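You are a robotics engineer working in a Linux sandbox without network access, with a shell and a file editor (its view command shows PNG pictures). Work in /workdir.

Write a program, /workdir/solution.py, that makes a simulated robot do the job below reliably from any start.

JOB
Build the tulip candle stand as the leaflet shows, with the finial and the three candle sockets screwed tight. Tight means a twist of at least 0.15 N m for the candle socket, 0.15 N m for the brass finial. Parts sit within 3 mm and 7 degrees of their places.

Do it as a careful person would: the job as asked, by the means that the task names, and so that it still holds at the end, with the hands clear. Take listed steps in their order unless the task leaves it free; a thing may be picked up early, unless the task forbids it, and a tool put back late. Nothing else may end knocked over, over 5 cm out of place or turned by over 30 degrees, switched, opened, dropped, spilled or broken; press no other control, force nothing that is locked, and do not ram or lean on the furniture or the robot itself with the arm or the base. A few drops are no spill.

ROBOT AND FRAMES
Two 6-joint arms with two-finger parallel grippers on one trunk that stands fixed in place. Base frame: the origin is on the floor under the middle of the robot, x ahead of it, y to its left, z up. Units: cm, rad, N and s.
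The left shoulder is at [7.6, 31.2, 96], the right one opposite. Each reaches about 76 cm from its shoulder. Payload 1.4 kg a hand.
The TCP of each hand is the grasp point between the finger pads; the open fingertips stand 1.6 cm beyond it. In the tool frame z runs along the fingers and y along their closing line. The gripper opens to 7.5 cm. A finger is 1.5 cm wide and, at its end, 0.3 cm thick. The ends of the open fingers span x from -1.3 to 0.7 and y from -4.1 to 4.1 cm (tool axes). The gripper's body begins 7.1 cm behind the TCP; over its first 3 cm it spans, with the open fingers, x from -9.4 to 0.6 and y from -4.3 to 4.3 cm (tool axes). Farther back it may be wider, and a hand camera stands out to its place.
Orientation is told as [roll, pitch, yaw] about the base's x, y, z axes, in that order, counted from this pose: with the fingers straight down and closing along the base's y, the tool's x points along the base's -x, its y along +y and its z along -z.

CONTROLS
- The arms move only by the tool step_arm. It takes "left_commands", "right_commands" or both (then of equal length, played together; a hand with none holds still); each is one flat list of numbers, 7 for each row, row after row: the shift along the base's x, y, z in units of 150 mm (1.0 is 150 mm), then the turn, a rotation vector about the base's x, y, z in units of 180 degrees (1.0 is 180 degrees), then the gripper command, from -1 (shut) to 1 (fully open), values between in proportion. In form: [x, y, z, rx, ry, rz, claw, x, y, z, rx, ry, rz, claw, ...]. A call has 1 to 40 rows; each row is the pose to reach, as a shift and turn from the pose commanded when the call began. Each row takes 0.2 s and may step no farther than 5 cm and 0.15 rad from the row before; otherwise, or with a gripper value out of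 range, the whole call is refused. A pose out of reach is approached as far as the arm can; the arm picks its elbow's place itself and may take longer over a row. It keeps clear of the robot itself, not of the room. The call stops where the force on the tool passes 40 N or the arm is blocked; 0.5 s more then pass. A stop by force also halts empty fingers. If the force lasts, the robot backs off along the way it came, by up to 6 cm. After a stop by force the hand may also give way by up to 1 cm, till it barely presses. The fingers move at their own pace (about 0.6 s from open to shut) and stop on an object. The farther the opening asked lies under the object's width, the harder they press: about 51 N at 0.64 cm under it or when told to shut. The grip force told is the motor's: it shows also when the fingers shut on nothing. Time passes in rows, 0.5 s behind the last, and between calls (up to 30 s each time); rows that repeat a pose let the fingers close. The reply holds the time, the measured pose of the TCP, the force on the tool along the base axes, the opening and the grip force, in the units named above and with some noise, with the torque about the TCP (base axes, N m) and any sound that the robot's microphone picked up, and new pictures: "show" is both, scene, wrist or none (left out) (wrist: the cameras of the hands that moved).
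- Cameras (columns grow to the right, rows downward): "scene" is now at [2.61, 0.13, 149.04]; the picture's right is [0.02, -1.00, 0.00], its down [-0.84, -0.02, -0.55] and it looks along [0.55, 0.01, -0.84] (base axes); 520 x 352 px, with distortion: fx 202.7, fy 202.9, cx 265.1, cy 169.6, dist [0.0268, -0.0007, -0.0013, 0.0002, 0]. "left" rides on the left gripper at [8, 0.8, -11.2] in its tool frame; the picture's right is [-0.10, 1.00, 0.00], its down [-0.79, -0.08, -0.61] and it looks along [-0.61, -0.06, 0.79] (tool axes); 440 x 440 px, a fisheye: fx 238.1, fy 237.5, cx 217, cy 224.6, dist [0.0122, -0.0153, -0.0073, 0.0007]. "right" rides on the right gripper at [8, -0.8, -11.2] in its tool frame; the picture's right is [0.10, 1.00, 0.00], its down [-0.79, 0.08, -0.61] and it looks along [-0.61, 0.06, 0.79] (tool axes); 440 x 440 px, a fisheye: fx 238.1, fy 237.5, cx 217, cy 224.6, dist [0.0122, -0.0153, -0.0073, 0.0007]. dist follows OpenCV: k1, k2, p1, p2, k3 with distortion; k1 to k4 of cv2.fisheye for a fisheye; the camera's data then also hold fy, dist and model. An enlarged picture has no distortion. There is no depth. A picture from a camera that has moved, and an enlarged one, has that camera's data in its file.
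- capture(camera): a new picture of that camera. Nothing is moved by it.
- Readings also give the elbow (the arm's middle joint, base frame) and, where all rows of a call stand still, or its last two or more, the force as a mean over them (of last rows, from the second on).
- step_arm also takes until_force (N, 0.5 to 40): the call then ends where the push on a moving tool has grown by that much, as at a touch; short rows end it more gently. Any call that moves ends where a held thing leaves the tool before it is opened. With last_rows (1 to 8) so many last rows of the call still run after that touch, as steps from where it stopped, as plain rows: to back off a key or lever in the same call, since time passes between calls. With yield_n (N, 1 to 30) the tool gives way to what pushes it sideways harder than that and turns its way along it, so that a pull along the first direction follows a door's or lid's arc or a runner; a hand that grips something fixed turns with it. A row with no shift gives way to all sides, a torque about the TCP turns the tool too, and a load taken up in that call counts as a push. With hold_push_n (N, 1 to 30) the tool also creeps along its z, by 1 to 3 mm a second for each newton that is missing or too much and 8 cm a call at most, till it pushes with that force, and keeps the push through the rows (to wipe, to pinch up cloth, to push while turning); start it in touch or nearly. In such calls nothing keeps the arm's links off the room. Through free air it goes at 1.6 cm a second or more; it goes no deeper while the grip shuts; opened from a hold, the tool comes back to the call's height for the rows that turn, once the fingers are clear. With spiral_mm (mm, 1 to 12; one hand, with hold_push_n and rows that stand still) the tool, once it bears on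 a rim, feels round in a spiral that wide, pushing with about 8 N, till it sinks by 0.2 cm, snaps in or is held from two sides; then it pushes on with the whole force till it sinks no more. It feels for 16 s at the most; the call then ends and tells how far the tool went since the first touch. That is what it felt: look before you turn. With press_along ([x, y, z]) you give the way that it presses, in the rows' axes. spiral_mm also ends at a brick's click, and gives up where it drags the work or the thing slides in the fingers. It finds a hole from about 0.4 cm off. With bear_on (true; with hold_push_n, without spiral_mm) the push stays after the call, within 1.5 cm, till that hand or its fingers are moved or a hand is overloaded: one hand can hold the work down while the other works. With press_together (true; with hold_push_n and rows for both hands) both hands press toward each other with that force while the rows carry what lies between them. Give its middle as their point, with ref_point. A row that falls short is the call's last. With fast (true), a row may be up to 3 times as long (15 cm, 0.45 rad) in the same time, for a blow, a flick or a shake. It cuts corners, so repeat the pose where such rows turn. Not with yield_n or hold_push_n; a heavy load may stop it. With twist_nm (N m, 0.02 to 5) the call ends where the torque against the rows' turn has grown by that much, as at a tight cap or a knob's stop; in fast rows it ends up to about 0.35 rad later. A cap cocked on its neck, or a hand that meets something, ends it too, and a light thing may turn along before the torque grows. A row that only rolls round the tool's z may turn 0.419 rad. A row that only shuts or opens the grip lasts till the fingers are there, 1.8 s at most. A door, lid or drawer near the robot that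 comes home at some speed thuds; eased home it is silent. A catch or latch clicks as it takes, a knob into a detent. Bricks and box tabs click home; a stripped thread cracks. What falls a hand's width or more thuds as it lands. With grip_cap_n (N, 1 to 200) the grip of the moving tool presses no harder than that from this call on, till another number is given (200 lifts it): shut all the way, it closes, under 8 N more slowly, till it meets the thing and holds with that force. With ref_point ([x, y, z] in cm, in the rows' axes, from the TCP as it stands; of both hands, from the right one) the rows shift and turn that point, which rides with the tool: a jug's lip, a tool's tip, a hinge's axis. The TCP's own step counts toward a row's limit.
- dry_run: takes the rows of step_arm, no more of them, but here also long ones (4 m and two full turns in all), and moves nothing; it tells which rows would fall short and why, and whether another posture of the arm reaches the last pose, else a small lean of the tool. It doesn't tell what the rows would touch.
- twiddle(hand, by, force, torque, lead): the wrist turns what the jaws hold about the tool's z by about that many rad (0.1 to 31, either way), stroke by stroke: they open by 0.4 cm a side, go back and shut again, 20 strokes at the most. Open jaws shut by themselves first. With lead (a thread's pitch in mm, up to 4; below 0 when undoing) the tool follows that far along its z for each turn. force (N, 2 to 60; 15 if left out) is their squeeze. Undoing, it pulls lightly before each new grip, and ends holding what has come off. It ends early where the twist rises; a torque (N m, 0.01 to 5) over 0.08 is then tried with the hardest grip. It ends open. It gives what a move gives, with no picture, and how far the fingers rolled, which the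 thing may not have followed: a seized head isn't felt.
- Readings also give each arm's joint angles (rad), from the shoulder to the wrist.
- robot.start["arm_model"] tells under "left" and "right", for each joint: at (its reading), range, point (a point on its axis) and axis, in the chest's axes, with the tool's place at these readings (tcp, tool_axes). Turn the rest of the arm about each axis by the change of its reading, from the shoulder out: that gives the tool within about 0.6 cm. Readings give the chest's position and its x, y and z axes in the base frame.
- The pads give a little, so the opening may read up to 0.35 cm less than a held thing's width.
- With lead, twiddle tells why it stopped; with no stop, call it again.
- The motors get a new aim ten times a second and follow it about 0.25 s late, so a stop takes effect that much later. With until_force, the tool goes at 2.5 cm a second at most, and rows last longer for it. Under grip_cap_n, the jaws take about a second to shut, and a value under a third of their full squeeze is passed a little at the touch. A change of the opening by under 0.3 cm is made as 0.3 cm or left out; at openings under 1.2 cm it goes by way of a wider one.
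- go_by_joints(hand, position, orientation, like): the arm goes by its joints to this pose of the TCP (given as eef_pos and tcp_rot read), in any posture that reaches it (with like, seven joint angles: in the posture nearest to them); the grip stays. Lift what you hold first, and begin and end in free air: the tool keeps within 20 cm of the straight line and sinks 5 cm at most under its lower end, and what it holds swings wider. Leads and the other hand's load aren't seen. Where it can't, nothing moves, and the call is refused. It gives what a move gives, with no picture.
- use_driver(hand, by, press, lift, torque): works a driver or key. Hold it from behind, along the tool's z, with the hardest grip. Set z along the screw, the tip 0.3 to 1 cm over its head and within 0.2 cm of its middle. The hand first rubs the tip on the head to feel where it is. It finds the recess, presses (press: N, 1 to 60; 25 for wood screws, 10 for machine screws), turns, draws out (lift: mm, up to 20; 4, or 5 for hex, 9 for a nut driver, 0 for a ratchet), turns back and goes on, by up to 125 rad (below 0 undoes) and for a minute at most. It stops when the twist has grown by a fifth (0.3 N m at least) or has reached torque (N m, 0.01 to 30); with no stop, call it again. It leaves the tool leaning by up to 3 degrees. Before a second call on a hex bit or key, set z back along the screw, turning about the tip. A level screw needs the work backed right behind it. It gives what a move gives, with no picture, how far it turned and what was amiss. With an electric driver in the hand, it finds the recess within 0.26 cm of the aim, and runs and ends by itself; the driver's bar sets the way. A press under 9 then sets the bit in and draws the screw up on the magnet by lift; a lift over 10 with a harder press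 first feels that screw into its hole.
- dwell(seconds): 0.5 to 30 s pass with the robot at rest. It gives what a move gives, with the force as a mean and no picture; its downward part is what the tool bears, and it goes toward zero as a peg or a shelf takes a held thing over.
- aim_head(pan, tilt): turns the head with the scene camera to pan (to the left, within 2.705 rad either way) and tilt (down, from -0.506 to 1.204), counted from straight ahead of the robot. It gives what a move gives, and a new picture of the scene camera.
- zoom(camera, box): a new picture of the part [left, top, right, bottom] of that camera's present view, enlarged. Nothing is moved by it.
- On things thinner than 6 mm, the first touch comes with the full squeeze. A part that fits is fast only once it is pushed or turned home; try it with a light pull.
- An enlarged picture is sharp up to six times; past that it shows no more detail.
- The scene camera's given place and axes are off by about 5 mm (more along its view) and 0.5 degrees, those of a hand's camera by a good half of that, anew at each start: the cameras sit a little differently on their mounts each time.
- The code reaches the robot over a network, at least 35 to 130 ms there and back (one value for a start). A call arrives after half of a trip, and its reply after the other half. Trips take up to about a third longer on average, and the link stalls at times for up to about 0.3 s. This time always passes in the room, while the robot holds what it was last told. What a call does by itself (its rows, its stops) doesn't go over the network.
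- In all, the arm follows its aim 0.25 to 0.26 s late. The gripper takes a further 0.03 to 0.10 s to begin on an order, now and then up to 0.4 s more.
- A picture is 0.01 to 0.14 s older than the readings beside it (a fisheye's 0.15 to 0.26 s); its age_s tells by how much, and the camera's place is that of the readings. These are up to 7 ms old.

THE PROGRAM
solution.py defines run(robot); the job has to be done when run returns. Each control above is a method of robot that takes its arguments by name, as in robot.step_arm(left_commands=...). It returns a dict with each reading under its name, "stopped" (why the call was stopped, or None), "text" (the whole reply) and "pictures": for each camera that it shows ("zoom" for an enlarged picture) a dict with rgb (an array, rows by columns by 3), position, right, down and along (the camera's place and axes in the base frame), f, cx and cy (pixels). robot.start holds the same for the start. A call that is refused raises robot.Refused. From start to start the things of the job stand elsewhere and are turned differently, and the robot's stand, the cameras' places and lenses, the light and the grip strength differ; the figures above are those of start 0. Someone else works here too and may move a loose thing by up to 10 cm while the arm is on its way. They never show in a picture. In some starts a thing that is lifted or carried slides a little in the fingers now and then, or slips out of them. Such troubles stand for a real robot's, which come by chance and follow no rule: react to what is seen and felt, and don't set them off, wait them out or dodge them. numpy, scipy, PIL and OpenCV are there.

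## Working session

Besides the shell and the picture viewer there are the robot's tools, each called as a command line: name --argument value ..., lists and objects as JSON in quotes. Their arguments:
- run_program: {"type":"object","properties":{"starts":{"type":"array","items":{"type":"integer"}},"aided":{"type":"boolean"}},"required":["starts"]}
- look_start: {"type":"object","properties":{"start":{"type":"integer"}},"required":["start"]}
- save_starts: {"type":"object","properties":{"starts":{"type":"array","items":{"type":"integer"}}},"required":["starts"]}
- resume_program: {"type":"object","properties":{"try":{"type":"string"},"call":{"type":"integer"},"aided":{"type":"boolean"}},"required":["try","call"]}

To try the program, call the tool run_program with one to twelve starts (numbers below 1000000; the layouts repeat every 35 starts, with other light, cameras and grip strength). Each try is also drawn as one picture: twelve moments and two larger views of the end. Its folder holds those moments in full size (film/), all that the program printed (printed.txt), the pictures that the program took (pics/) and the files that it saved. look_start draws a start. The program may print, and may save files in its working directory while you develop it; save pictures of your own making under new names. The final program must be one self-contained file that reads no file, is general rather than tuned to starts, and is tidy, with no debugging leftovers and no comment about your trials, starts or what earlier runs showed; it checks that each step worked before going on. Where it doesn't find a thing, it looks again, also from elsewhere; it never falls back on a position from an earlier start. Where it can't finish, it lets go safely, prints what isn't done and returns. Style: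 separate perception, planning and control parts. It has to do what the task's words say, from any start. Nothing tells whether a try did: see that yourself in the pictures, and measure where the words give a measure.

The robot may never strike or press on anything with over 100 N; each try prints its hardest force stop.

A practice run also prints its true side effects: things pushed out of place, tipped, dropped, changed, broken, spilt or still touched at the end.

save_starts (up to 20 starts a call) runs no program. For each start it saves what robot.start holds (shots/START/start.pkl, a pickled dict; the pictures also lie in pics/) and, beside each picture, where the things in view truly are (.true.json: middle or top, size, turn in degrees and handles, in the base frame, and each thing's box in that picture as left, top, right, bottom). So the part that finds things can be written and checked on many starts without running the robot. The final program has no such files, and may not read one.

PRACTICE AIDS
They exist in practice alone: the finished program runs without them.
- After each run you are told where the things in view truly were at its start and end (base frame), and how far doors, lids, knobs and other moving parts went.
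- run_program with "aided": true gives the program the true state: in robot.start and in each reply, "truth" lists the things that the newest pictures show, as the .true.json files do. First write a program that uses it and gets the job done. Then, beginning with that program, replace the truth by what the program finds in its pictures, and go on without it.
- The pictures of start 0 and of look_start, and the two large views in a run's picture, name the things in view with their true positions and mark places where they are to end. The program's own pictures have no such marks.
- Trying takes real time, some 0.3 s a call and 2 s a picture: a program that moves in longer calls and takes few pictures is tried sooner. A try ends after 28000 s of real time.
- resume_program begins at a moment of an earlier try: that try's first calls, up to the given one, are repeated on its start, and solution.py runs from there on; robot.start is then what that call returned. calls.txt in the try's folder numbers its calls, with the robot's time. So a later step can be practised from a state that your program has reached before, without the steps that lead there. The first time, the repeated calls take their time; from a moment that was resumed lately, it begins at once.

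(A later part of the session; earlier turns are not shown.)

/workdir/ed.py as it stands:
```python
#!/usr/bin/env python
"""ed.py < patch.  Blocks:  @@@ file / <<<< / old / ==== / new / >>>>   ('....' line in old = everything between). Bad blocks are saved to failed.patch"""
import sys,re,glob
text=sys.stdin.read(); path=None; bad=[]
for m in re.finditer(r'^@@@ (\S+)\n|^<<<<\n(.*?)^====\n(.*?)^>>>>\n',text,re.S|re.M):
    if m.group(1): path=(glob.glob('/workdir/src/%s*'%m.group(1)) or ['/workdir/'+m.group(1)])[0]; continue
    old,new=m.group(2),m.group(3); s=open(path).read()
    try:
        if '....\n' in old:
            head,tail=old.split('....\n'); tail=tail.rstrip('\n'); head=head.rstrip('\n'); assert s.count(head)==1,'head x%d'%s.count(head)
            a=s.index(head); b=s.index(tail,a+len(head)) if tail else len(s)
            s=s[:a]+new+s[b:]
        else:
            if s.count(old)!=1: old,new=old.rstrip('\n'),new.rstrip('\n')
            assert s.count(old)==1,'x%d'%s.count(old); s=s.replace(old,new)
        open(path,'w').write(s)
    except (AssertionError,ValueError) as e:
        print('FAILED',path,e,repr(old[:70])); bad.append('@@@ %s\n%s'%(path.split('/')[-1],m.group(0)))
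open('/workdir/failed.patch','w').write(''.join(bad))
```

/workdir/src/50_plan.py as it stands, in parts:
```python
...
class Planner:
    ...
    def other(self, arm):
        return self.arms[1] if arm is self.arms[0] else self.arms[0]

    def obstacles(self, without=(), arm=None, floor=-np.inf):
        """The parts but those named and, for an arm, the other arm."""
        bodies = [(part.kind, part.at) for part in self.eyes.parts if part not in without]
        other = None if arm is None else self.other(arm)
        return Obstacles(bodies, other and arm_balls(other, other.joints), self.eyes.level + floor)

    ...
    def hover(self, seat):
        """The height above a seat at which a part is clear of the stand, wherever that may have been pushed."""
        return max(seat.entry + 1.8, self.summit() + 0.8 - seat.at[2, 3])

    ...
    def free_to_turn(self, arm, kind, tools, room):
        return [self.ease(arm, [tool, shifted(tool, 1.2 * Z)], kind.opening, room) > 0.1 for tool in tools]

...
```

```bash
cd /workdir; cat src/60*
```

```text
# =====================================================================================
# Control: the arms
# =====================================================================================

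class Link:
    """Passes calls on to the robot, and the readings in each reply on to both arms."""

    def __init__(self, robot):
        self.robot, self.arms = robot, []

    def call(self, name, **arguments):
        try:
            reply = getattr(self.robot, name)(**arguments)
        except self.robot.Refused as refusal:
            raise Trouble('the robot refused %s: %s' % (name, refusal)) from None
        for arm in self.arms:
            arm.read(reply)
        return reply


class Chain:
    """The six joints of an arm."""

    USED = [0, 1, 3, 4, 5, 6]
    STRAIGHTEST_ELBOW = 0.45

    def __init__(self, model, chest):
        self.rest = np.array(model['at'], float)[self.USED]
        self.limits = np.array(model['range'], float)[self.USED]
        self.limits[2, 0] = self.STRAIGHTEST_ELBOW
        self.points = apply(chest, np.array(model['point'])[self.USED])
        self.axes = unit(np.array(model['axis'])[self.USED] @ chest[:3, :3].T)
        self.tool = chest @ pose(model['tcp'], square_up(np.array(model['tool_axes'], float).T))
        self.base = self.points[0]

    def forward(self, joints):
        """The tool's pose, its slope by the joints, and a point on each joint's axis."""
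        turn, shift = np.eye(3), np.zeros(3)
        axes, points = np.zeros((2, 6, 3))
        for i, angle in enumerate(joints - self.rest):
            axes[i], points[i] = turn @ self.axes[i], turn @ self.points[i] + shift
            turn = turn @ rot(self.axes[i] * angle)
            shift = points[i] - turn @ self.points[i]
        tool = pose(shift, turn) @ self.tool
        return tool, np.vstack([np.cross(axes, tool[:3, 3] - points).T, axes.T]), points

    def inverse(self, goal, joints=None):
        """Joint angles that put the tool at the goal, or None."""
        if joints is None:
            bearing = azimuth_of(goal[:3, 3] - self.base)
            turn = wrap(azimuth_of(goal[:3, 1]) - math.pi / 2 - bearing)
            mirror = -np.sign(self.axes[0, 2])
            joints = np.array([-mirror * bearing, 0.4, 1.6, 0.6, math.pi / 2, 0.8 * mirror * turn])
        for _ in range(25):
            tool, slope, _ = self.forward(joints)
            error = difference(goal, tool)
            if np.abs(error[:3]).max() < 2e-3 and np.abs(error[3:]).max() < 1e-4:
                return wrap(joints)
            step = np.linalg.lstsq(slope, error, rcond=1e-6)[0]
            joints = joints + step * min(1.0, 0.5 / np.abs(step).max())
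            joints[2] = max(joints[2], 0.33)
        return None

    def room(self, joints):
        """How far the joint nearest to a limit is from it."""
        if joints is None:
            return -1.0
        return float(min(np.min(joints - self.limits[:, 0]), np.min(self.limits[:, 1] - joints)))


class Play:
    """Learns by how much each joint stays behind its aim: a bias, and friction against the way it goes."""

    GROWTH_WITH_REACH = np.array([0, 0.00026, 0, 0, 0, 0])

    def __init__(self, chain):
        self.chain = chain
        self.value = np.c_[[0, -0.002, -0.001, 0, 0, 0], [0.0045, 0.004, 0.0085, 0.008, 0.0075, 0.007]]
        self.cov = np.tile(np.diag([0.004, 0.0025]) ** 2, (6, 1, 1))

    def lag(self, way, joints):
        reach = np.linalg.norm((self.chain.forward(joints)[0][:3, 3] - self.chain.base)[:2])
        return self.value[:, 0] + way * (self.value[:, 1] + self.GROWTH_WITH_REACH * reach)

    def drift(self, amount):
        self.cov[:, 0, 0] += amount ** 2
        self.cov[:, 1, 1] += (0.3 * amount) ** 2

    def learn(self, way, surprise, moved):
        for i in np.flatnonzero(moved):
            row = np.array([1, way[i]])
            gain = self.cov[i] @ row / (row @ self.cov[i] @ row + 0.002 ** 2)
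            self.value[i] += gain * np.clip(surprise[i], -0.02, 0.02)
            self.cov[i] -= np.outer(gain, row @ self.cov[i])


class Arm:
    """One arm. As a frame it is the tool where it truly is: the joints' readings plus estimated offsets."""

    OFFSETS = np.array([0.016, 0.016, 0.016, 0.032, 0.032, 0.032])
    BACKLASH = np.array([0.0022, 0.0008, 0.0003, 0.0003, 0.0006, 0.0008])
    STIFFNESS = np.array([80.0, 80.0, 80.0, 10.0, 10.0, 10.0])

    def __init__(self, link, side, estimate):
        self.link, self.side, self.estimate = link, side, estimate
        link.arms.append(self)
        self.sign = 1 if side == 'left' else -1
        start = link.robot.start
        self.chain = Chain(start['arm_model'][side], pose(start['chest position'], square_up(np.array(start['chest axes']).T)))
        self.block = estimate.add(self.OFFSETS)
        self.play = Play(self.chain)
        self.way, self.lash = np.zeros(6), np.zeros(6)
        self.joints, self.cached, self.shapes = None, (None, None), {}
        self.read(start)
        self.aim = self.joints
        self.opening, self.squeeze = FULL_OPENING, None
        self.held, self.lead = None, np.zeros(6)
        self.lens = start['pictures'][side]
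        self.camera = Frame(self, inv(self.reading) @ camera_pose(self.lens), spread(0.28, 0.35))

    def read(self, reply):
        """Takes in the readings of a reply."""
        side = self.side
        if side + '_eef_pos' in reply:
            axes = Rotation.from_euler('xyz', reply[side + '_tcp_rot']).as_matrix() @ FINGERS_DOWN
            self.update(pose(reply[side + '_eef_pos'], axes), np.array(reply[side + '_joint angles'], float)[Chain.USED])
            self.force = np.array(reply.get(side + '_mean force', reply[side + '_force']), float)
            self.torque = np.array(reply[side + '_wrist_torque'], float)
            self.width = reply[side + '_grip_width']

    def update(self, reading, coarse):
        """Takes in the tool's pose as read, which tells the joints more finely than their own readings do."""
        joints = self.chain.inverse(reading, coarse)
        joints = coarse if joints is None else joints
        if self.joints is not None:
            travel = np.maximum(np.abs(joints - self.joints) - 0.001, 0)
            self.lash = np.clip(self.lash + np.sign(joints - self.joints) * travel / 0.002, -1, 1)
            backlash = 0.0004 * np.minimum(travel / 0.01, 1) + 0.00015
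            wander = (0.0015 * np.sqrt(travel) + 0.004 * min(np.linalg.norm(travel), 2.0)) * (1, 1, 1, 1.5, 1.5, 1.5)
            self.estimate.loosen(self.block, np.hypot(backlash, wander))
        self.reading, self.joints, self.cached = reading, joints, (None, None)

    @property
    def offsets(self):
        return self.estimate.mean[self.block]

    def posture(self):
        if self.cached[0] is not self.estimate.mean:
            self.cached = self.estimate.mean, self.chain.forward(self.joints + self.offsets - self.BACKLASH * self.lash)
        return self.cached[1]

    @property
    def at(self):
        return self.posture()[0]

    def slope(self):
        rows = np.zeros((6, len(self.estimate.mean)))
        rows[:, self.block] = self.posture()[1]
        return rows

    @property
    def shape(self):
        width = round(self.width, 2)
        if width not in self.shapes:
            self.shapes = {width: gripper_shape(width)}
        return self.shapes[width]

    def solve(self, goal, near=None):
        """The joint readings at which the tool truly is at the goal, or None."""
        joints = self.chain.inverse(goal, None if near is None else near + self.offsets)
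        return None if joints is None else joints - self.offsets

    def tool_at(self, joints):
        return self.chain.forward(joints + self.offsets)[0]

    def give(self, joints, force, torque=(0, 0, 0)):
        """By how much the aims must lead the joints for the tool to exert a force and a torque."""
        return self.chain.forward(joints)[1].T @ np.r_[np.asarray(force) / 100, torque] / self.STIFFNESS

    def track(self, path):
        """The joint readings along a path of tool poses."""
        joints, track = self.joints, []
        for goal in path:
            joints = self.solve(goal, joints)
            if self.chain.room(joints) < 0.025:
                raise Trouble('the %s arm does not reach' % self.side)
            track.append(joints)
        return track

    def aims_for(self, track, push):
        """Aims that make the joints follow a track in spite of friction and backlash while the tool exerts a push."""
        reached, way, aims = self.joints - self.BACKLASH * self.lash, self.way.copy(), []
        aim = self.aim - self.lead
        for count, joints in enumerate(track, 1):
            moves = np.abs(joints - reached) > np.where(np.sign(joints - reached) == way, 0.0003, 0.0008)
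            way = np.where(moves, np.sign(joints - reached), way)
            reached = np.where(moves, joints, reached)
            aim = np.where(moves, joints + self.BACKLASH * way + self.play.lag(way, joints), aim)
            lead = self.lead + (self.give(joints, push) - self.lead) * min(1.0, count / min(len(track), 4))
            aims.append(aim + lead)
        return aims, way, lead

    def send(self, aims, openings=None, **options):
        """Plays joint aims as rows of step_arm; tells why it was stopped, if it was."""
        openings = [self.opening] * len(aims) if openings is None else openings
        rows, last = [], self.aim
        for aim, opening in zip(aims, openings):
            step = difference(self.chain.forward(aim)[0], self.chain.forward(last)[0])
            parts = math.ceil(max(np.linalg.norm(step[:3]) / 4.6, np.linalg.norm(step[3:]) / 0.14, 0.5))
            rows += [(last + (aim - last) * (k + 1) / parts, opening) for k in range(parts)]
            last = aim
        for first in range(0, len(rows), 40):
            origin, commands = self.chain.forward(self.aim)[0], []
            for aim, opening in rows[first:first + 40]:
                step = difference(self.chain.forward(aim)[0], origin)
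                commands += [*(step[:3] / 15), *(step[3:] / math.pi), 2 * opening / FULL_OPENING - 1]
            reply = self.link.call('step_arm', **{self.side + '_commands': [float(c) for c in commands]}, **options)
            self.aim, self.opening = aim, opening
            if reply['stopped']:
                self.aim, self.lead = self.joints, np.zeros(6)
                return reply['stopped']
        return None

    def play_aims(self, aims, openings=None, **options):
        stopped = self.send(aims + aims[-1:], openings and openings + openings[-1:], **options)
        if stopped:
            raise Trouble('the %s arm stopped: %s' % (self.side, stopped))

    def follow(self, track, push=None, openings=None, **options):
        """Moves along a track of joint readings: in touch, with a push in newtons, or else in free air."""
        before = self.joints
        aims, self.way, self.lead = self.aims_for(track, self.bearing_force if push is None else push)
        self.play_aims(aims, openings, **options)
        self.play.drift(0.0005 + 0.004 * min(1.0, np.abs(self.joints - before).max()))
        if push is None:
            surprise = self.aim - self.joints - self.lead - self.play.lag(self.way, self.joints)
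            if np.abs(surprise).max() > 0.05:
                self.aim = self.aim - surprise
            else:
                self.play.learn(self.way, surprise, (self.joints - before) * self.way > 0.004)

    @property
    def bearing_force(self):
        return Z * (self.held.kind.weight if self.held else 0.0)

    def move(self, goal, stride=1.5, push=None, **options):
        self.follow(self.track(line(self.at, goal, stride)), push, **options)

    def settle(self, goal, point, weights, tolerance, tries=6):
        """Creeps to a nearby goal with the joints that promise the least weighted error at a point of the tool."""
        for attempt in range(tries + 1):
            carry = weights[:, None] * lever(self.at[:3, :3] @ point)
            error, slope = carry @ difference(goal, self.at), carry @ self.posture()[1]
            if np.linalg.norm(error) < tolerance or attempt == tries:
                return np.linalg.norm(error) < tolerance
            lag, bias = self.aim - self.joints - self.lead, self.play.lag(0, self.joints)
            friction, options = self.play.lag(1, self.joints) - bias, []
            for count in (1, 2, 3, 4):
                for used in map(list, combinations(range(6), count)):
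                    step = np.zeros(6)
                    step[used] = np.linalg.solve(slope[:, used].T @ slope[:, used] + 4 * np.eye(count), slope[:, used].T @ error)
                    slack = np.maximum(0.75 * friction - np.sign(step) * (lag - bias), 0)
                    scatter = np.abs(np.sign(step)) * (0.001 + 0.08 * slack)
                    cost = np.sum((slope @ step - error) ** 2) + np.sum((slope * scatter) ** 2)
                    options.append((cost, step, slack))
            _, step, slack = min(options, key=lambda option: option[0])
            self.way = np.where(step != 0, np.sign(step), self.way)
            self.play_aims([self.aim + step + np.sign(step) * slack])

    def bear(self, push):
        """Exerts a push where the hand is."""
        self.follow([self.joints] * 3, push)

    def slacken(self, goal):
        """Eases off all pushes, toward a pose in which the tool is borne by what it holds."""
        joints = self.track([goal])[0]
        end, self.way, self.lead = joints + self.play.lag(0, joints), np.zeros(6), np.zeros(6)
        self.play_aims([self.aim + (end - self.aim) * share for share in eased(6)])

    def grip(self, opening, squeeze=None):
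        """Opens or shuts the fingers where the hand is."""
        options = {} if squeeze in (None, self.squeeze) else {'grip_cap_n': squeeze}
        self.squeeze = squeeze or self.squeeze
        opening = min(opening, FULL_OPENING)
        self.play_aims([self.aim], [opening], **options)

    def grips(self, kind):
        """Whether the fingers are shut on something as wide as a kind of part."""
        return self.opening == 0 and abs(self.width + 0.08 - 2 * kind.grip_radius) < 0.35

    def park_at(self, goal):
        """Goes to a pose in free air by the robot's own joint motion, which also tells the aim exactly."""
        joints = self.chain.inverse(goal)
        angles = Rotation.from_matrix(goal[:3, :3] @ FINGERS_DOWN).as_euler('xyz')
        self.link.call('go_by_joints', hand=self.side, position=[float(v) for v in goal[:3, 3]],
                       orientation=[float(v) for v in angles], like=[float(v) for v in np.insert(joints, 2, 0)])
        self.aim, self.way, self.lead = joints, np.sign(joints - self.joints), np.zeros(6)
```

```bash
cd /workdir; cat src/70* src/80*
```

```text
# =====================================================================================
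# Control: handling the parts
# =====================================================================================

TIGHT = 0.3


class Hands:
    """What the arms do with the parts, each move checked by the cameras or by feel."""

    def __init__(self, eyes, plan):
        self.eyes, self.plan = eyes, plan
        self.watchers = []

    def go(self, arm, goal, opening=None):
        arm.opening = opening or arm.opening
        arm.follow(self.plan.route(arm, goal))

    def rest(self, arm):
        goal = self.plan.rest_pose(arm)
        if np.linalg.norm(arm.at[:3, 3] - goal[:3, 3]) > 5:
            self.go(arm, goal)

    def withdraw(self, arm, height):
        arm.follow(self.plan.way_up(arm, height))

    def calibrate(self, arm, tray):
        """Learns how an arm's readings and camera are off, by looking at a tray and at the foot."""
        eyes, foot = self.eyes, self.eyes.foot
        self.go(arm, self.plan.viewpoint(arm, np.r_[tray, 0]), FULL_OPENING)
        eyes.fit([eyes.whole(arm)], [arm, *(part for part in eyes.loose if np.linalg.norm(part.middle[:2] - tray) < 20)])
        for turn, opening in ((30 * DEG, FULL_OPENING), (-30 * DEG, 3.0)):
            self.go(arm, self.plan.viewpoint(arm, foot.at[:3, 3], turn * arm.sign, 35 * DEG, 7), opening)
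            if opening == FULL_OPENING:
                foot.loosen(spread(2, 0, 0, 2))
                self.confirm(eyes.fit([eyes.whole(arm)], [arm, foot]), foot)
            self.confirm(eyes.look([arm], (foot.at[:3, 3] + 12 * Z + arm.at[:3, 3]) / 2, 7), foot)

    @staticmethod
    def confirm(fit, part, least=CLEAR):
        if fit.support(part)[0] < least:
            fit.undo()
            raise Trouble('the %s is not where it was' % part.kind)

    def approach(self, arm, part, goal, lift):
        """Brings the open fingers straight down round a part; goal tells the tool's pose from where the part is seen."""
        kind = part.kind
        centre = lambda: apply(part.at, (3, 0, 11) if kind is FOOT else (kind.middle + kind.grip_point) / 2)
        radius = 1.25 * min(kind.size, 5)
        self.go(arm, shifted(goal(), lift * Z), kind.opening)
        part.loosen(spread(0.15, 0, 0, 0.1 if kind.round else 1))
        for _ in range(3):
            self.confirm(self.eyes.look([arm], centre() + Z, max(7, radius)), part)
            off = np.linalg.norm(goal()[:2, 3] - arm.at[:2, 3])
            if off > 0.3:
                arm.move(shifted(goal(), lift * Z), 0.5)
            if off < 0.8:
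                break
        arm.move(goal(), 0.5)
        if arm.at[2, 3] > goal()[2, 3] + 0.7:
            raise Trouble('the fingers met something on their way to the %s' % kind)
        self.confirm(self.eyes.look([arm], centre(), max(4.5, radius)), part, 0.25)
        arm.settle(goal(), 0 * Z, np.array([1, 1, 0.7, 4, 4, 4]), 0.13)

    def clasp(self, arm, kind, squeeze):
        arm.grip(0, squeeze)
        if not arm.grips(kind):
            arm.grip(0)
        if not arm.grips(kind):
            raise Trouble('the fingers missed the %s' % kind)

    def pick(self, arm, part, tilt, azimuth):
        kind = part.kind
        yaw = lambda: 0.0 if kind.round else azimuth_of(part.at[:3, 0])
        azimuth -= yaw()
        self.approach(arm, part, lambda: grasp(kind, part.at, azimuth + yaw(), tilt), kind.lift)
        self.clasp(arm, kind, kind.squeeze)
        if part.shape is not kind.shape:
            self.eyes.holders.append(part.at[:3, 3])
        if part.seat:
            part.seat.fill(None)
        part.attach(arm, np.r_[0.05, 0.3, 0.05, np.array([2, 1, 2]) * DEG])
        arm.held, part.shape = part, kind.shape
        part.centre_in_hand()
        arm.move(shifted(arm.at, 3 * Z), 0.4)
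        self.check_load(arm, self.eyes.look([arm], part.middle, max(4, 1.3 * kind.size)))

    def check_load(self, arm, fit):
        """Makes sure that the held part is seen as it lies in the fingers."""
        part = arm.held
        if not arm.grips(part.kind):
            raise Trouble('the %s has slipped' % part.kind)
        if fit.support(part)[0] < 0.4:
            slides = [np.r_[-step * part.local[:3, 2], 0, 0, 0] for step in (0.4, 0.8)]
            fit.retry(part, part.pivots(np.array([-14, -7, 7, 14]) * DEG) + slides)
            self.confirm(fit, part, 0.22)

    def inspect(self, part, seat, radius):
        """Looks at a part and at its seat together."""
        kind = part.kind
        mouth, under = apply(seat.at, (0, 0, min(seat.entry, 2.5))), apply(part.at, (min(1, kind.grip_at), 0, min(kind.height / 2, 2)))
        return self.eyes.look(self.watchers, (mouth + under) / 2, max(radius, np.linalg.norm(mouth - under) / 2 + 2.5))

    def align(self, arm, seat, azimuth, height=None, tolerance=0.06, tries=6):
        part = arm.held
        height = seat.miss(part)[2] if height is None else height
        weights = np.array([1, 1, 0.25, 3.5, 3.5, 0.3 if part.kind.round else 3.5])
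        arm.settle(holding_at(part, seat, height, azimuth), part.local[:3, 3], weights, tolerance, tries)

    def line_up(self, arm, seat, azimuth):
        """Brings the held part to just above its seat, with the other hand's camera watching from the side."""
        part, watcher = arm.held, self.plan.other(arm)
        self.rest(watcher)
        self.go(arm, holding_at(part, seat, self.plan.hover(seat), azimuth))
        view = self.plan.watching(watcher, apply(seat.at, (0, 0, min(seat.entry, 4))), arm.camera.at[:3, 3])
        self.watchers = [arm] if view is None else [arm, watcher]
        if view is not None:
            self.go(watcher, view, FULL_OPENING)
        self.eyes.foot.loosen(spread(0.15, 0, 0, 0.7))
        if seat.parent is not self.eyes.foot:
            seat.parent.loosen(spread(0.01, 0.3))
        part.allow_slip(0.15, 3 * DEG)
        fit = self.inspect(part, seat, 7)
        self.confirm(fit, self.eyes.foot, 0.28)
        self.check_load(arm, fit)
        if np.hypot(*seat.miss(part)[:2]) > 0.4:
            arm.move(holding_at(part, seat, seat.miss(part)[2], azimuth), 0.4)
        arm.move(holding_at(part, seat, seat.entry + 1.1, azimuth), 0.5)
        self.poise(arm, seat, azimuth)

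    def poise(self, arm, seat, azimuth):
        """Sets the held part exactly over its seat."""
        part = arm.held
        arm.move(holding_at(part, seat, seat.entry + 0.45, azimuth), 0.3)
        part.allow_slip(0.05, DEG)
        self.check_load(arm, self.inspect(part, seat, 4.5))
        self.align(arm, seat, azimuth, seat.entry + 0.3, 0.12 if part.kind is GLASS else 0.06)

    def lower(self, arm, seat, azimuth):
        """Lets the held part down on its seat, or on the first turn of its thread, and presses lightly."""
        part = arm.held
        end = seat.entry - 0.3 if part.kind.screws else 0.0
        stops = (seat.entry - 1.5, 3.3, 2.0) if part.kind is GLASS else (seat.entry - 0.4, seat.entry - 1.1)
        for attempt in range(4):
            for height in [stop for stop in stops if stop > end + 0.4] + [end]:
                arm.move(shifted(arm.at, (height - seat.miss(part)[2]) * Z), 0.25, arm.bearing_force)
                if seat.miss(part)[2] > height + 0.45:
                    break
                if part.kind is GLASS and height == 3.3:
                    self.check_load(arm, self.inspect(part, seat, 5.5))
                if height > end:
                    self.align(arm, seat, azimuth, None, 0.09, 2)
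            arm.bear(-2.0 * Z)
            part.allow_slip(0.05, 4 * DEG)
            self.eyes.foot.loosen(spread(0.03, 0, 0, 0.3))
            self.check_load(arm, self.inspect(part, seat, 4.5))
            if seat.miss(part)[2] < end + (0.2 if part.kind.screws else 0.3) and np.hypot(*seat.miss(part)[:2]) < 0.35:
                return
            arm.move(shifted(arm.at, (seat.entry + 0.9 - seat.miss(part)[2]) * Z), 0.3)
            self.poise(arm, seat, azimuth)
        raise Trouble('the %s does not go on its place' % part.kind)

    def let_go(self, arm, seat):
        part = arm.held
        arm.bear(0 * Z)
        part.attach(seat.parent, spread(0.05, 1))
        arm.held = None
        seat.fill(part)
        arm.grip(part.kind.opening)

    def check_seated(self, seat):
        """Makes sure that a part that was let go sits where it belongs."""
        part = seat.part
        last = part.local
        home = seat.local @ upright((0, 0, 0), azimuth_of((inv(seat.local) @ last)[:3, 0]) * part.kind.round)
        part.put(seat.parent, home, spread(0.12, 2, 0.12, 0.1 if part.kind.round else 2))
        self.eyes.foot.loosen(spread(0.05, 0, 0, 0.5))
        fit = self.inspect(part, seat, max(5, 1.4 * part.kind.size))
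        if fit.support(part)[0] < 0.45:
            fit.retry(part, [difference(last, home)])
        if fit.support(part)[0] < 0.25:
            self.eyes.lose(part)
            raise Trouble('the %s is not to be seen on its place' % part.kind)
        if not seat.holds(part):
            raise Trouble('the %s does not sit right' % part.kind)

    def turn(self, arm, seat, angle):
        """Turns the gripped part clockwise, by an angle or until it is tight; tells the twist that it takes."""
        axis, start, parts = seat.at[:3, 3], arm.at, math.ceil(angle / (65 * DEG))
        for index in range(parts):
            shares = (index + eased(math.ceil(angle / parts / 0.1) + 1)) / parts
            arm.follow(arm.track([turned_about(start, axis, -share * angle) for share in shares]), -1.5 * Z)
            twist = arm.torque[2]
            if twist > TIGHT:
                break
        return twist

    def start_thread(self, arm, seat):
        """Turns the held part until its thread has taken; tells whether it now resists a light pull."""
        self.rest(self.plan.other(arm))
        self.watchers = [arm]
        self.turn(arm, seat, self.plan.first_stroke(arm, seat))
        before = arm.at
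        arm.bear(2.5 * Z)
        return arm.at[2, 3] - before[2, 3] < 0.4

    def swing(self, arm, seat, azimuth, tilt):
        """Takes the open fingers round a screwed part to another azimuth and tilt."""
        at = pose((*seat.at[:2, 3], seat.part.at[2, 3]))
        now, leaning = attitude(arm.at)
        bearing = self.plan.bearing(arm, at[:3, 3])
        now, azimuth = (bearing + wrap(angle - bearing) for angle in (now, azimuth))
        count = math.ceil(max(abs(azimuth - now), abs(tilt - leaning)) / 0.1) + 3
        arm.follow(arm.track([grasp(seat.kind, at, now + t * (azimuth - now), leaning + t * (tilt - leaning))
                              for t in eased(count)]))

    def screw(self, arm, seat):
        """Screws a part in, stroke by stroke. The squeeze limits the twist, and is raised until the part is tight."""
        part, kind = seat.part, seat.kind
        _, tilt, first, angle = self.plan.choose_stroke(arm, seat)
        if tilt is None:
            raise Trouble('there is no room to turn the %s' % kind)
        squeeze, twist, heights = kind.squeeze, 0.0, []
        for count in range(round(22 * math.pi / angle)):
            self.swing(arm, seat, first, tilt)
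            if count % 3 == 0 or twist > 0.15:
                part.loosen(spread(0.02, 0.3, 0.15, 0))
                self.eyes.foot.loosen(spread(0.08, 0, 0, 0.7))
                self.confirm(self.inspect(part, seat, 5), part, 0.25)
                heights.append(seat.miss(part)[2])
                if twist > TIGHT and heights[-1] < 0.2:
                    return self.swing(arm, seat, first - angle / 2, max(tilt, 20 * DEG))
                if twist > TIGHT:
                    raise Trouble('the %s binds before it is down' % kind)
                if twist > 0.15 or max(heights[-2:]) < 0.1:
                    squeeze += 7
            arm.settle(grasp(kind, pose((*seat.at[:2, 3], part.at[2, 3])), first, tilt), 0 * Z,
                       np.array([1, 1, 0.5, 3, 3, 0.3]), 0.2, 3)
            self.clasp(arm, kind, squeeze)
            twist = self.turn(arm, seat, angle)
            arm.bear(0 * Z)
            arm.grip(kind.opening)
        raise Trouble('the %s does not get tight' % kind)

    def put_down(self, arm):
        """Sets the held part on a free place and lets it go."""
        part, tool = arm.held, self.plan.choose_spot(arm)
        self.go(arm, shifted(tool, 2.5 * Z))
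        arm.move(tool, 0.3, arm.bearing_force)
        arm.bear(-2.0 * Z)
        arm.bear(0 * Z)
        part.attach(self.eyes.table, spread(0.3, 2))
        arm.held = None
        arm.grip(part.kind.opening)
        self.withdraw(arm, part.kind.lift)

    def tow(self, arm, tilt, poses):
        """Draws the foot through some poses by the end of a bracket, lifting it just enough to ease it along."""
        foot = self.eyes.foot
        turn = round(wrap(azimuth_of(poses[0][:3, 0]) - azimuth_of(foot.at[:3, 0])) / THIRD) * THIRD
        foot.nominal = foot.nominal @ upright((0, 0, 0), turn)
        self.approach(arm, foot, lambda: grasp(FOOT, foot.at, azimuth_of(foot.at[:3, 0]) + math.pi, tilt), 3.5)
        self.clasp(arm, FOOT, FOOT.squeeze)
        hold = inv(foot.at) @ arm.at
        try:
            arm.bear(8 * Z)
            for leg in range(3):
                tools = [at @ hold for at in poses[6 * leg:6 * leg + 7]]
                path = [between(a, b, t) for a, b in zip(tools[:-1], tools[1:])
                        for t in np.linspace(0, 1, 1 + math.ceil(np.linalg.norm((a - b)[:3, 3]) / 0.45))[1:]]
                if path:
                    arm.follow(arm.track(path), 8 * Z + 5 * poses[6][:3, 0] * (leg == 1))
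        finally:
            at = arm.at @ inv(hold)
            arm.slacken(upright((*at[:2, 3], foot.at[2, 3]), azimuth_of(at[:3, 0])) @ hold)
            at = arm.at @ inv(hold)
            foot.put(self.eyes.table, upright((*at[:2, 3], 0), azimuth_of(at[:3, 0])), spread(0.5, 0.02, 0.01, 3))
            arm.grip(3.5)
        self.withdraw(arm, 4.5)
        self.confirm(self.eyes.look([arm], foot.at[:3, 3] + 10 * Z, 8), foot)


# =====================================================================================
# The job
# =====================================================================================

class Job:
    """Goes through the leaflet, and starts a step over where it did not work."""

    ATTEMPTS = 6

    def __init__(self, robot):
        estimate, link = Estimate(), Link(robot)
        self.arms = [Arm(link, side, estimate) for side in ('left', 'right')]
        self.eyes = Eyes(link, estimate, self.arms)
        self.plan = Planner(self.eyes, self.arms)
        self.hands = Hands(self.eyes, self.plan)
        self.seats = {}

    def insist(self, step, *arguments):
        """Does a step; after trouble it takes the hands away, looks at everything again and starts the step over."""
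        for attempt in range(self.ATTEMPTS):
            try:
                if attempt:
                    self.recover(keep_hold=attempt % 2 == 1)
                return step(*arguments)
            except Trouble as trouble:
                print('Trouble:', trouble)
        raise Trouble('no attempt worked')

    def free_hands(self, keep_hold=False):
        """Takes both hands clear of the work."""
        for arm in self.arms:
            part = arm.held
            if part and arm.width < 0.25:
                arm.held = None
                self.eyes.lose(part)
            if not arm.held and arm.opening == 0:
                arm.grip(arm.width + 1.6)
            arm.bear(arm.bearing_force)
            self.hands.withdraw(arm, float(np.clip(self.plan.summit() + 3 - arm.at[2, 3], 0, 7)) + 1)
        for arm in sorted(self.arms, key=lambda arm: arm.held is not None):
            if arm.held and not (keep_hold and arm.grips(arm.held.kind)):
                self.hands.put_down(arm)
            self.hands.rest(arm)

    def recover(self, keep_hold):
        if self.eyes.layout:
            self.free_hands(keep_hold)
            self.eyes.survey()

    def need(self, kind):
        """The parts of a kind that stand ready; if none is known, it looks for them with every camera."""
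        eyes = self.eyes
        ready = lambda: [part for part in eyes.parts if part.kind is kind and not part.seat]
        places = [*eyes.layout.trays, np.mean(eyes.layout.trays, axis=0)]
        for arm, place in zip(self.arms * 2, places + places[-1:]):
            if not ready():
                self.hands.go(arm, self.plan.viewpoint(arm, np.r_[place, 0]), FULL_OPENING)
                eyes.search_all([eyes.whole(arm)])
                self.hands.rest(arm)
        if not ready():
            raise Trouble('no %s is to be seen' % kind)
        return ready()

    def look_round(self):
        for arm in self.arms:
            arm.park_at(self.plan.rest_pose(arm))
        for pan, tilt in ((0.0, 1.0), (0.0, 0.85), (0.25, 1.1), (-0.25, 1.1)):
            if self.eyes.map_table(pan, tilt):
                self.eyes.survey()
                return self.need(FOOT)
        raise Trouble('the trays are not to be seen')

    def calibrate(self, arm, tray):
        self.need(FOOT)
        self.hands.calibrate(arm, tray)
        self.hands.rest(arm)

    def place_foot(self):
        """Brings the foot to where both arms will reach all its branches."""
        self.need(FOOT)
        for _ in range(2):
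            tow = self.plan.choose_tow(self.eyes.foot, self.eyes.layout.room)
            if tow:
                self.hands.rest(self.plan.other(tow[0]))
                self.hands.tow(*tow)

    def mount(self, seat):
        """Puts a part on a seat, screws it tight if it is of that kind, and checks it."""
        hands, plan, kind = self.hands, self.plan, seat.kind
        self.need(FOOT)
        arm = next((arm for arm in self.arms if arm.held), None)
        if seat.part and kind.screws:
            arm = max(self.arms, key=lambda arm: plan.choose_stroke(arm, seat)[0])
            _, tilt, first, angle = plan.choose_stroke(arm, seat)
            hands.watchers = [arm]
            hands.approach(arm, seat.part, lambda: grasp(kind, seat.part.at, first - angle / 2, max(tilt, 20 * DEG)), kind.lift)
        else:
            if arm is None:
                parts = [seat.part] if seat.part else self.need(kind)
                arm, part, tilt, azimuth = plan.choose_fetch(seat, parts)
                hands.pick(arm, part, tilt, azimuth)
            azimuth = plan.choose_azimuth(arm, seat)
            hands.line_up(arm, seat, azimuth)
            hands.lower(arm, seat, azimuth)
            if kind.screws and not hands.start_thread(arm, seat):
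                raise Trouble('the thread of the %s has not taken' % kind)
            hands.let_go(arm, seat)
        if kind.screws:
            hands.screw(arm, seat)
        hands.withdraw(arm, kind.lift)
        hands.check_seated(seat)
        seat.done = True

    def build(self):
        if not self.seats:
            self.insist(self.look_round)
            for arm, tray in zip(self.arms, self.eyes.layout.trays):
                self.insist(self.calibrate, arm, tray)
            self.insist(self.place_foot)
        for kind, carrier, places, entry in LEAFLET:
            if kind not in self.seats:
                self.seats[kind] = [Seat(kind, part, place, entry)
                                    for part in self.eyes.stand if part.kind is carrier for place in places]
            while seats := [seat for seat in self.seats[kind] if not seat.done]:
                self.insist(self.mount, self.plan.choose_seat(seats))

    def finish(self):
        """Takes the hands clear, and tells what is left undone."""
        for _ in range(3):
            try:
                self.free_hands()
                break
            except Trouble as trouble:
                print('Trouble:', trouble)
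        undone = [(kind.count - sum(seat.done for seat in self.seats.get(kind, [])), kind) for kind, *_ in LEAFLET]
        undone = ['%d x %s' % entry for entry in undone if entry[0]]
        print('Not done: ' + ', '.join(undone) if undone else 'The candle stand is built.')


def run(robot):
    job = Job(robot)
    try:
        job.build()
    except Trouble as trouble:
        print('Giving up:', trouble)
    job.finish()
```

```bash
cd /workdir; cat dev.py mk.sh off.py; cat mont.py | head -40
```

```text
# ---------------------------------------------------------------- development hooks
import pickle, time, os, traceback, sys
from PIL import Image
np.set_printoptions(precision=2, suppress=True, linewidth=200)
MM = np.array([10, 10, 10, 1 / DEG, 1 / DEG, 1 / DEG])
REC = []; SHOT = [0]; TAG = ['']
def packed(r):
    if not r.get('pictures'): return r
    return dict(r, pictures={k: dict(p, rgb=cv2.imencode('.png', np.ascontiguousarray(p['rgb']))[1].tobytes()) for k, p in r['pictures'].items()})
def watch(s, r):
    for line in r.get('text', '').splitlines():
        if any(w in line.lower() for w in ('sound', 'heard', 'crack', 'thud', 'click')): print('   [call %d: %s]' % (s.n, line[:150]))
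class Recorder:
    def __init__(s, robot):
        s.r = robot; s.start = robot.start; s.Refused = robot.Refused; s.n = 0; s.last = robot.start; s.truth = {}
        s.f = open('rec.pkl', 'wb'); pickle.dump(('start', {}, robot.start), s.f)
    def __getattr__(s, name):
        def call(**kw):
            r = getattr(s.r, name)(**kw); s.n += 1; s.last = r
            pickle.dump((name, kw, packed(r)), s.f); s.f.flush(); watch(s, r)
            if r.get('stopped'): print('   [call %d stopped: %s]' % (s.n, r['stopped']))
            return r
        return call
def overlay(fit, pic, scale=1.0):
    im = cv2.resize(pic.rgb, None, fx=scale, fy=scale, interpolation=cv2.INTER_CUBIC)
    for b in fit.bodies:
        s = fit.sighting(pic, b, 300)
        col = (0, 255, 255) if isinstance(b, Arm) else (255, 0, 255) if isinstance(b.parent, Arm) else (0, 255, 0)
        for u in s.pixels:
            cv2.circle(im, tuple(int(round(16 * x)) for x in (u + 0.5) * scale - 0.5), 14, col, -1, cv2.LINE_AA, 4)
    return im[::-1, ::-1] if pic.camera.at[2, 1] > 0 else im
def name_of(b): return b.side if isinstance(b, Arm) else b.kind.name.split()[-1] if hasattr(b, 'kind') else 'holder'
_run = Eyes.fit
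def report(fit, t0=None):
    if not fit.bodies: return fit
    TAG[0] = '>'.join([f.name for f in traceback.extract_stack() if f.name in TRACED][-2:]) + TAG[0][-6:] * TAG[0].endswith(' retry') * (t0 == 1)
    SHOT[0] += 1; text = []; now = fit.estimate.save(); cam = fit.pictures[0].camera
    fit.estimate.restore(fit.prior); before = [inv(cam.at) @ b.at for b in fit.bodies]; fit.estimate.restore(now)
    for b, p in zip(fit.bodies, before):
        sups = [(lambda s: '%.2f/%d' % (s.support(), len(s)))(fit.sighting(pic, b)) for pic in fit.pictures]
        if any(not x.endswith('/0') for x in sups):
            text.append('%s %s d%.1f' % (name_of(b), ','.join(sups), 10 * np.linalg.norm((inv(cam.at) @ b.at)[:3, 3] - p[:3, 3])))
    print('  #%d %s: %s' % (SHOT[0], TAG[0], '; '.join(text[:5])))
    ims = [np.ascontiguousarray(overlay(fit, p)) for p in fit.pictures]
    h = max(i.shape[0] for i in ims)
    im = np.hstack([np.pad(i, ((0, h - i.shape[0]), (0, 0), (0, 0))) for i in ims])
    cv2.putText(im, '%d %s' % (SHOT[0], TAG[0]), (4, 18), 0, 0.6, (255, 255, 0), 2)
    Image.fromarray(im).save('f%03d.jpg' % SHOT[0], quality=88)
    return fit
Eyes.fit = lambda *a, **k: report(_run(*a, **k))
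_retry = Fit.retry
def retry_logged(fit, *a, **k):
    TAG[0] += ' retry'; return report(_retry(fit, *a, **k), 1)
Fit.retry = retry_logged
def things(reply):
    t = reply.get('truth', [])
    return t
class _P(pickle.Pickler):
    def persistent_id(s, o):
        if isinstance(o, Recorder): return 'robot'
        if isinstance(o, (type, Kind, Shape)):
            for k, v in globals().items():
                if v is o and (k.isupper() or isinstance(o, type)): return 'g:' + k if not (isinstance(o, type) and o.__module__ != __name__) else None
            if isinstance(o, Shape):
                for k, v in globals().items():
                    if isinstance(v, Kind) and v.shape is o: return 's:' + k
                    if isinstance(v, Kind) and v.stored is o: return 't:' + k
        return None
def checkpoint(job, name):
    with open('ck_%s.pkl' % name, 'wb') as f: _P(f).dump((job, SHOT[0], job.robot.n, job.robot.last['clock'] if 'clock' in job.robot.last else 0))
    print('== checkpoint %s at call %d' % (name, job.robot.n))
def restore(robot, path):
    class U(pickle.Unpickler):
        def persistent_load(s, p):
            return robot if p == 'robot' else globals()[p[2:]] if p[0] == 'g' else globals()[p[2:]].shape if p[0] == 's' else globals()[p[2:]].stored
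    job, SHOT[0], robot.n, _ = U(open(path, 'rb')).load()
    return job

TRACED = 'survey need calibrate approach pick line_up poise lower check_seated screw tow final_check'.split()
JOB = [None]
def traced(cls, name, after):
    inner = getattr(cls, name)
    def outer(self, *a, **k):
        out = inner(self, *a, **k); text = after(self, out, *a, **k)
        if text: print('   ', name, text)
        return out
    setattr(cls, name, outer)
def F(v): return np.array2string(np.asarray(v, float), precision=1, suppress_small=True, separator=' ')
traced(Hands, 'inspect', lambda s, out, part, seat, r: 'miss %s sd %s' % (F(seat.miss(part) * MM), F(part.doubt(seat.parent)[:3] * 10)))
traced(Hands, 'align', lambda s, out, arm, seat, *a: F(seat.miss(arm.held) * MM))
traced(Hands, 'clasp', lambda s, out, arm, kind, sq: 'w %.2f sq %d' % (arm.width, sq) if not (kind.screws and sq == kind.squeeze and arm.held is None and kind in [p.kind for p in s.eyes.stand]) else '')
traced(Hands, 'turn', lambda s, out, arm, seat, angle: '%d deg T %s f %s w %.2f' % (angle / DEG, arm.torque, F(arm.force), arm.width))
traced(Hands, 'start_thread', lambda s, out, arm, seat: '%s miss %s f %s' % (out, F(seat.miss(arm.held) * MM), F(arm.force)))
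traced(Planner, 'choose_fetch', lambda s, out, *a: '%s at %s tilt %d az %d' % (out[0].side, F(out[1].at[:3, 3]), out[2] / DEG + .5, out[3] / DEG))
traced(Planner, 'choose_tow', lambda s, out, *a: out and '%s %s' % (out[0].side, [(F(p[:2, 3]), round(azimuth_of(p[:3, 0]) / DEG)) for p in out[2][::6]]))
traced(Planner, 'choose_stroke', lambda s, out, arm, seat: out[1] and '%s tilt %d angle %d' % (arm.side, out[1] / DEG + .5, out[3] / DEG + .5))
traced(Eyes, 'survey', lambda s, out: 'lost %s foot %s' % ([p.kind for p in s.lost], F(s.foot.at[:3, 3])))
_insist = Job.insist; COUNT = [0]
def insist(job, step, *a):
    name = step.__name__ if step.__name__ != 'mount' else '%s%d' % (a[0].kind.name.split()[-1], sum(s.done for s in job.seats[a[0].kind]) + 1)
    if step.__name__ == 'mount': checkpoint(job, name)
    print('STEP', name, 'clock %.0f' % job.robot.last.get('clock', 0), F(a[0].at[:3, 3]) if step.__name__ == 'mount' else ''); sys.stdout.flush()
    if STOP_AT and name == STOP_AT: raise Trouble('dev stop')
    return _insist(job, step, *a)
Job.insist = insist
STOP_AT = None
def run(robot):
    robot = Recorder(robot)
    if robot.start['clock'] > 0: job = restore(robot, open('/workdir/resume.txt').read().strip())
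    else: job = Job(robot); job.robot = robot
    try: job.build()
    except Trouble as trouble: print('Giving up:', trouble)
    job.finish(); print('clock', robot.last.get('clock'))
#!/bin/bash
cd /workdir; cat src/*.py "$@" > solution.py; python -m py_compile solution.py && python lint.py
"offline harness: execs a run's solution (or the present sources) so that checkpoints can be loaded"
import glob,pickle,sys,numpy as np
def boot(extra=('dev.py',)):
    src=''.join(open(f).read() for f in sorted(glob.glob('/workdir/src/*.py')))+''.join(open('/workdir/'+f).read() for f in extra)
    import __main__
    exec(compile(src,'src','exec'),__main__.__dict__)
def load(path,pics=True):
    f=open(path,'rb'); R=[]
    try:
        while 1: R.append(pickle.load(f))
    except (EOFError,pickle.UnpicklingError): pass
    import cv2
    for _,_,r in R:
        for p in (r.get('pictures') or {}).values():
            if isinstance(p['rgb'],bytes) and pics: p['rgb']=cv2.imdecode(np.frombuffer(p['rgb'],np.uint8),1)
    return R
import sys
from PIL import Image
# usage: mont.py out cols scale [-r] files...   (-r: turn by 180)
out=sys.argv[1]; cols=int(sys.argv[2]); sc=float(sys.argv[3]); fs=sys.argv[4:]
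rot=fs[0]=='-r'
if rot: fs=fs[1:]
ims=[Image.open(f).convert('RGB') for f in fs]
if rot: ims=[i.rotate(180) for i in ims]
ims=[i.resize((int(i.width*sc),int(i.height*sc)),Image.LANCZOS) for i in ims]
w=max(i.width for i in ims); h=max(i.height for i in ims)
rows=(len(ims)+cols-1)//cols
M=Image.new('RGB',(w*cols,h*rows))
for k,i in enumerate(ims): M.paste(i,((k%cols)*w,(k//cols)*h))
M.save(out)
```

```bash
cd /workdir; ls runs/; ls runs/015_start0 | head -30; ls runs/015_start0 | wc -l; grep -n "STEP\|Trouble\|checkpoint" runs/015_start0/printed.txt | head -70
```

```text
002_start0
003_start0
004_start0
005_start0
006_start0
006_start3
006_start5
007_start0
007_start12
007_start3
007_start5
008_start0
008_start5
009_start0
009_start2
010_start2
010_start7
011_start0
011_start2
012_start0
012_start2
013_start0
013_start2
014_start0
014_start1
014_start2
014_start3
014_start4
014_start5
014_start6
014_start7
014_start8
014_start9
015_start0
015_start2
015_start7
015_start8
calls.txt
ck_branch1.pkl
ck_branch2.pkl
ck_branch3.pkl
ck_disc1.pkl
ck_finial1.pkl
ck_pan1.pkl
ck_pan2.pkl
ck_pan3.pkl
ck_socket1.pkl
ck_socket2.pkl
ck_socket3.pkl
f001.jpg
f002.jpg
f003.jpg
f004.jpg
f005.jpg
f006.jpg
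f007.jpg
f008.jpg
f009.jpg
f010.jpg
f011.jpg
f012.jpg
f013.jpg
f014.jpg
f015.jpg
f016.jpg
f017.jpg
f018.jpg
138
1:STEP look_round clock 0 
4:STEP calibrate clock 0 
9:STEP calibrate clock 40 
14:STEP place_foot clock 59 
20:== checkpoint branch1 at call 36
21:STEP branch1 clock 0 [42.1 -4.  84.3]
38:== checkpoint branch2 at call 65
39:STEP branch2 clock 0 [39.  -4.4 84.3]
56:== checkpoint branch3 at call 94
57:STEP branch3 clock 0 [40.1 -1.4 84.3]
74:== checkpoint disc1 at call 137
75:STEP disc1 clock 0 [40.4 -3.1 87.4]
92:== checkpoint finial1 at call 168
93:STEP finial1 clock 0 [40.4 -3.  88.5]
140:== checkpoint pan1 at call 309
141:STEP pan1 clock 0 [48.2 -6.1 87.9]
158:== checkpoint pan2 at call 344
159:STEP pan2 clock 0 [39.3  5.6 87.9]
162:Trouble: the wax pan is not where it was
181:== checkpoint pan3 at call 382
182:STEP pan3 clock 0 [33.8 -8.4 87.9]
198:== checkpoint socket1 at call 410
199:STEP socket1 clock 0 [48.2 -6.4 88.1]
233:== checkpoint socket2 at call 508
234:STEP socket2 clock 0 [39.2  4.9 88.1]
267:== checkpoint socket3 at call 599
268:STEP socket3 clock 0 [33.7 -8.5 88.1]
273:Trouble: the candle socket cannot be set down as it is held
277:Trouble: the candle socket cannot be set down as it is held
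285:Trouble: the candle socket cannot be set down as it is held
289:Trouble: the candle socket cannot be set down as it is held
297:Trouble: the candle socket cannot be set down as it is held
301:Trouble: the candle socket cannot be set down as it is held
```

View /workdir/start0/pics/000_scene.png

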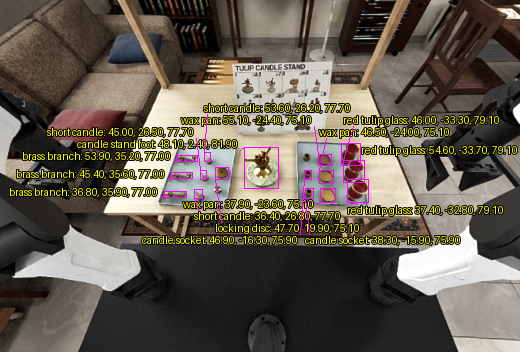

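```bash
cd /workdir; ./ed.py <<'EOF'
@@@ 25
<<<<
grip_radius=1.435, tip_height=1.15,
====
grip_radius=1.435, tip_height=1.25,
>>>>
@@@ 50
<<<<
    @staticmethod
    def rest_pose(arm):
====
    def around(self, seat, part):
        """What a hand that holds a part on a seat may run into; what lies right under the part is always cleared."""
        under = [other for other in self.eyes.stand if other.seat and np.linalg.norm((other.seat.at - seat.at)[:2, 3]) < 0.5]
        return self.obstacles([part, *under])

    @staticmethod
    def rest_pose(arm):
>>>>
<<<<
                              self.obstacles([part]), 0.7 * part.kind.screws)
====
                              self.around(seat, part), 0.7 * part.kind.screws)
>>>>
<<<<
self.free_to_turn(arm, seat.kind, tools, self.obstacles([arm.held]))
====
self.free_to_turn(arm, seat.kind, tools, self.around(seat, arm.held))
>>>>
<<<<
        kind, room, best = seat.kind, self.obstacles([seat.part]), (-np.inf, None, None, None)
====
        kind, room, best = seat.kind, self.around(seat, seat.part), (-np.inf, None, None, None)
>>>>
<<<<
                                     (0, max(self.hover(seat), kind.lift)), kind.opening, room)
====
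                                     (0, max(self.hover(seat), kind.lift)), kind.opening, self.around(seat, part))
>>>>
EOF
./mk.sh dev.py; echo /workdir/runs/015_start0/ck_socket3.pkl > resume.txt; sed -n 595,601p runs/015_start0/calls.txt | cut -c1-200
```

```text
unused globals ['COUNT', 'JOB', 'REC', 'os', 'things', 'time']
unused members ['colour', 'np', 'persistent_id', 'truth']
unknown attrs ['as_euler', 'as_matrix', 'as_rotvec', 'equations', 'from_euler', 'from_matrix', 'fromarray']
long lines 17
595 1448.5 s step_arm
596 1448.6 s zoom
597 1453.9 s step_arm
598 1456.3 s step_arm
599 1456.5 s zoom
600 1467.5 s step_arm
601 1467.6 s zoom
```

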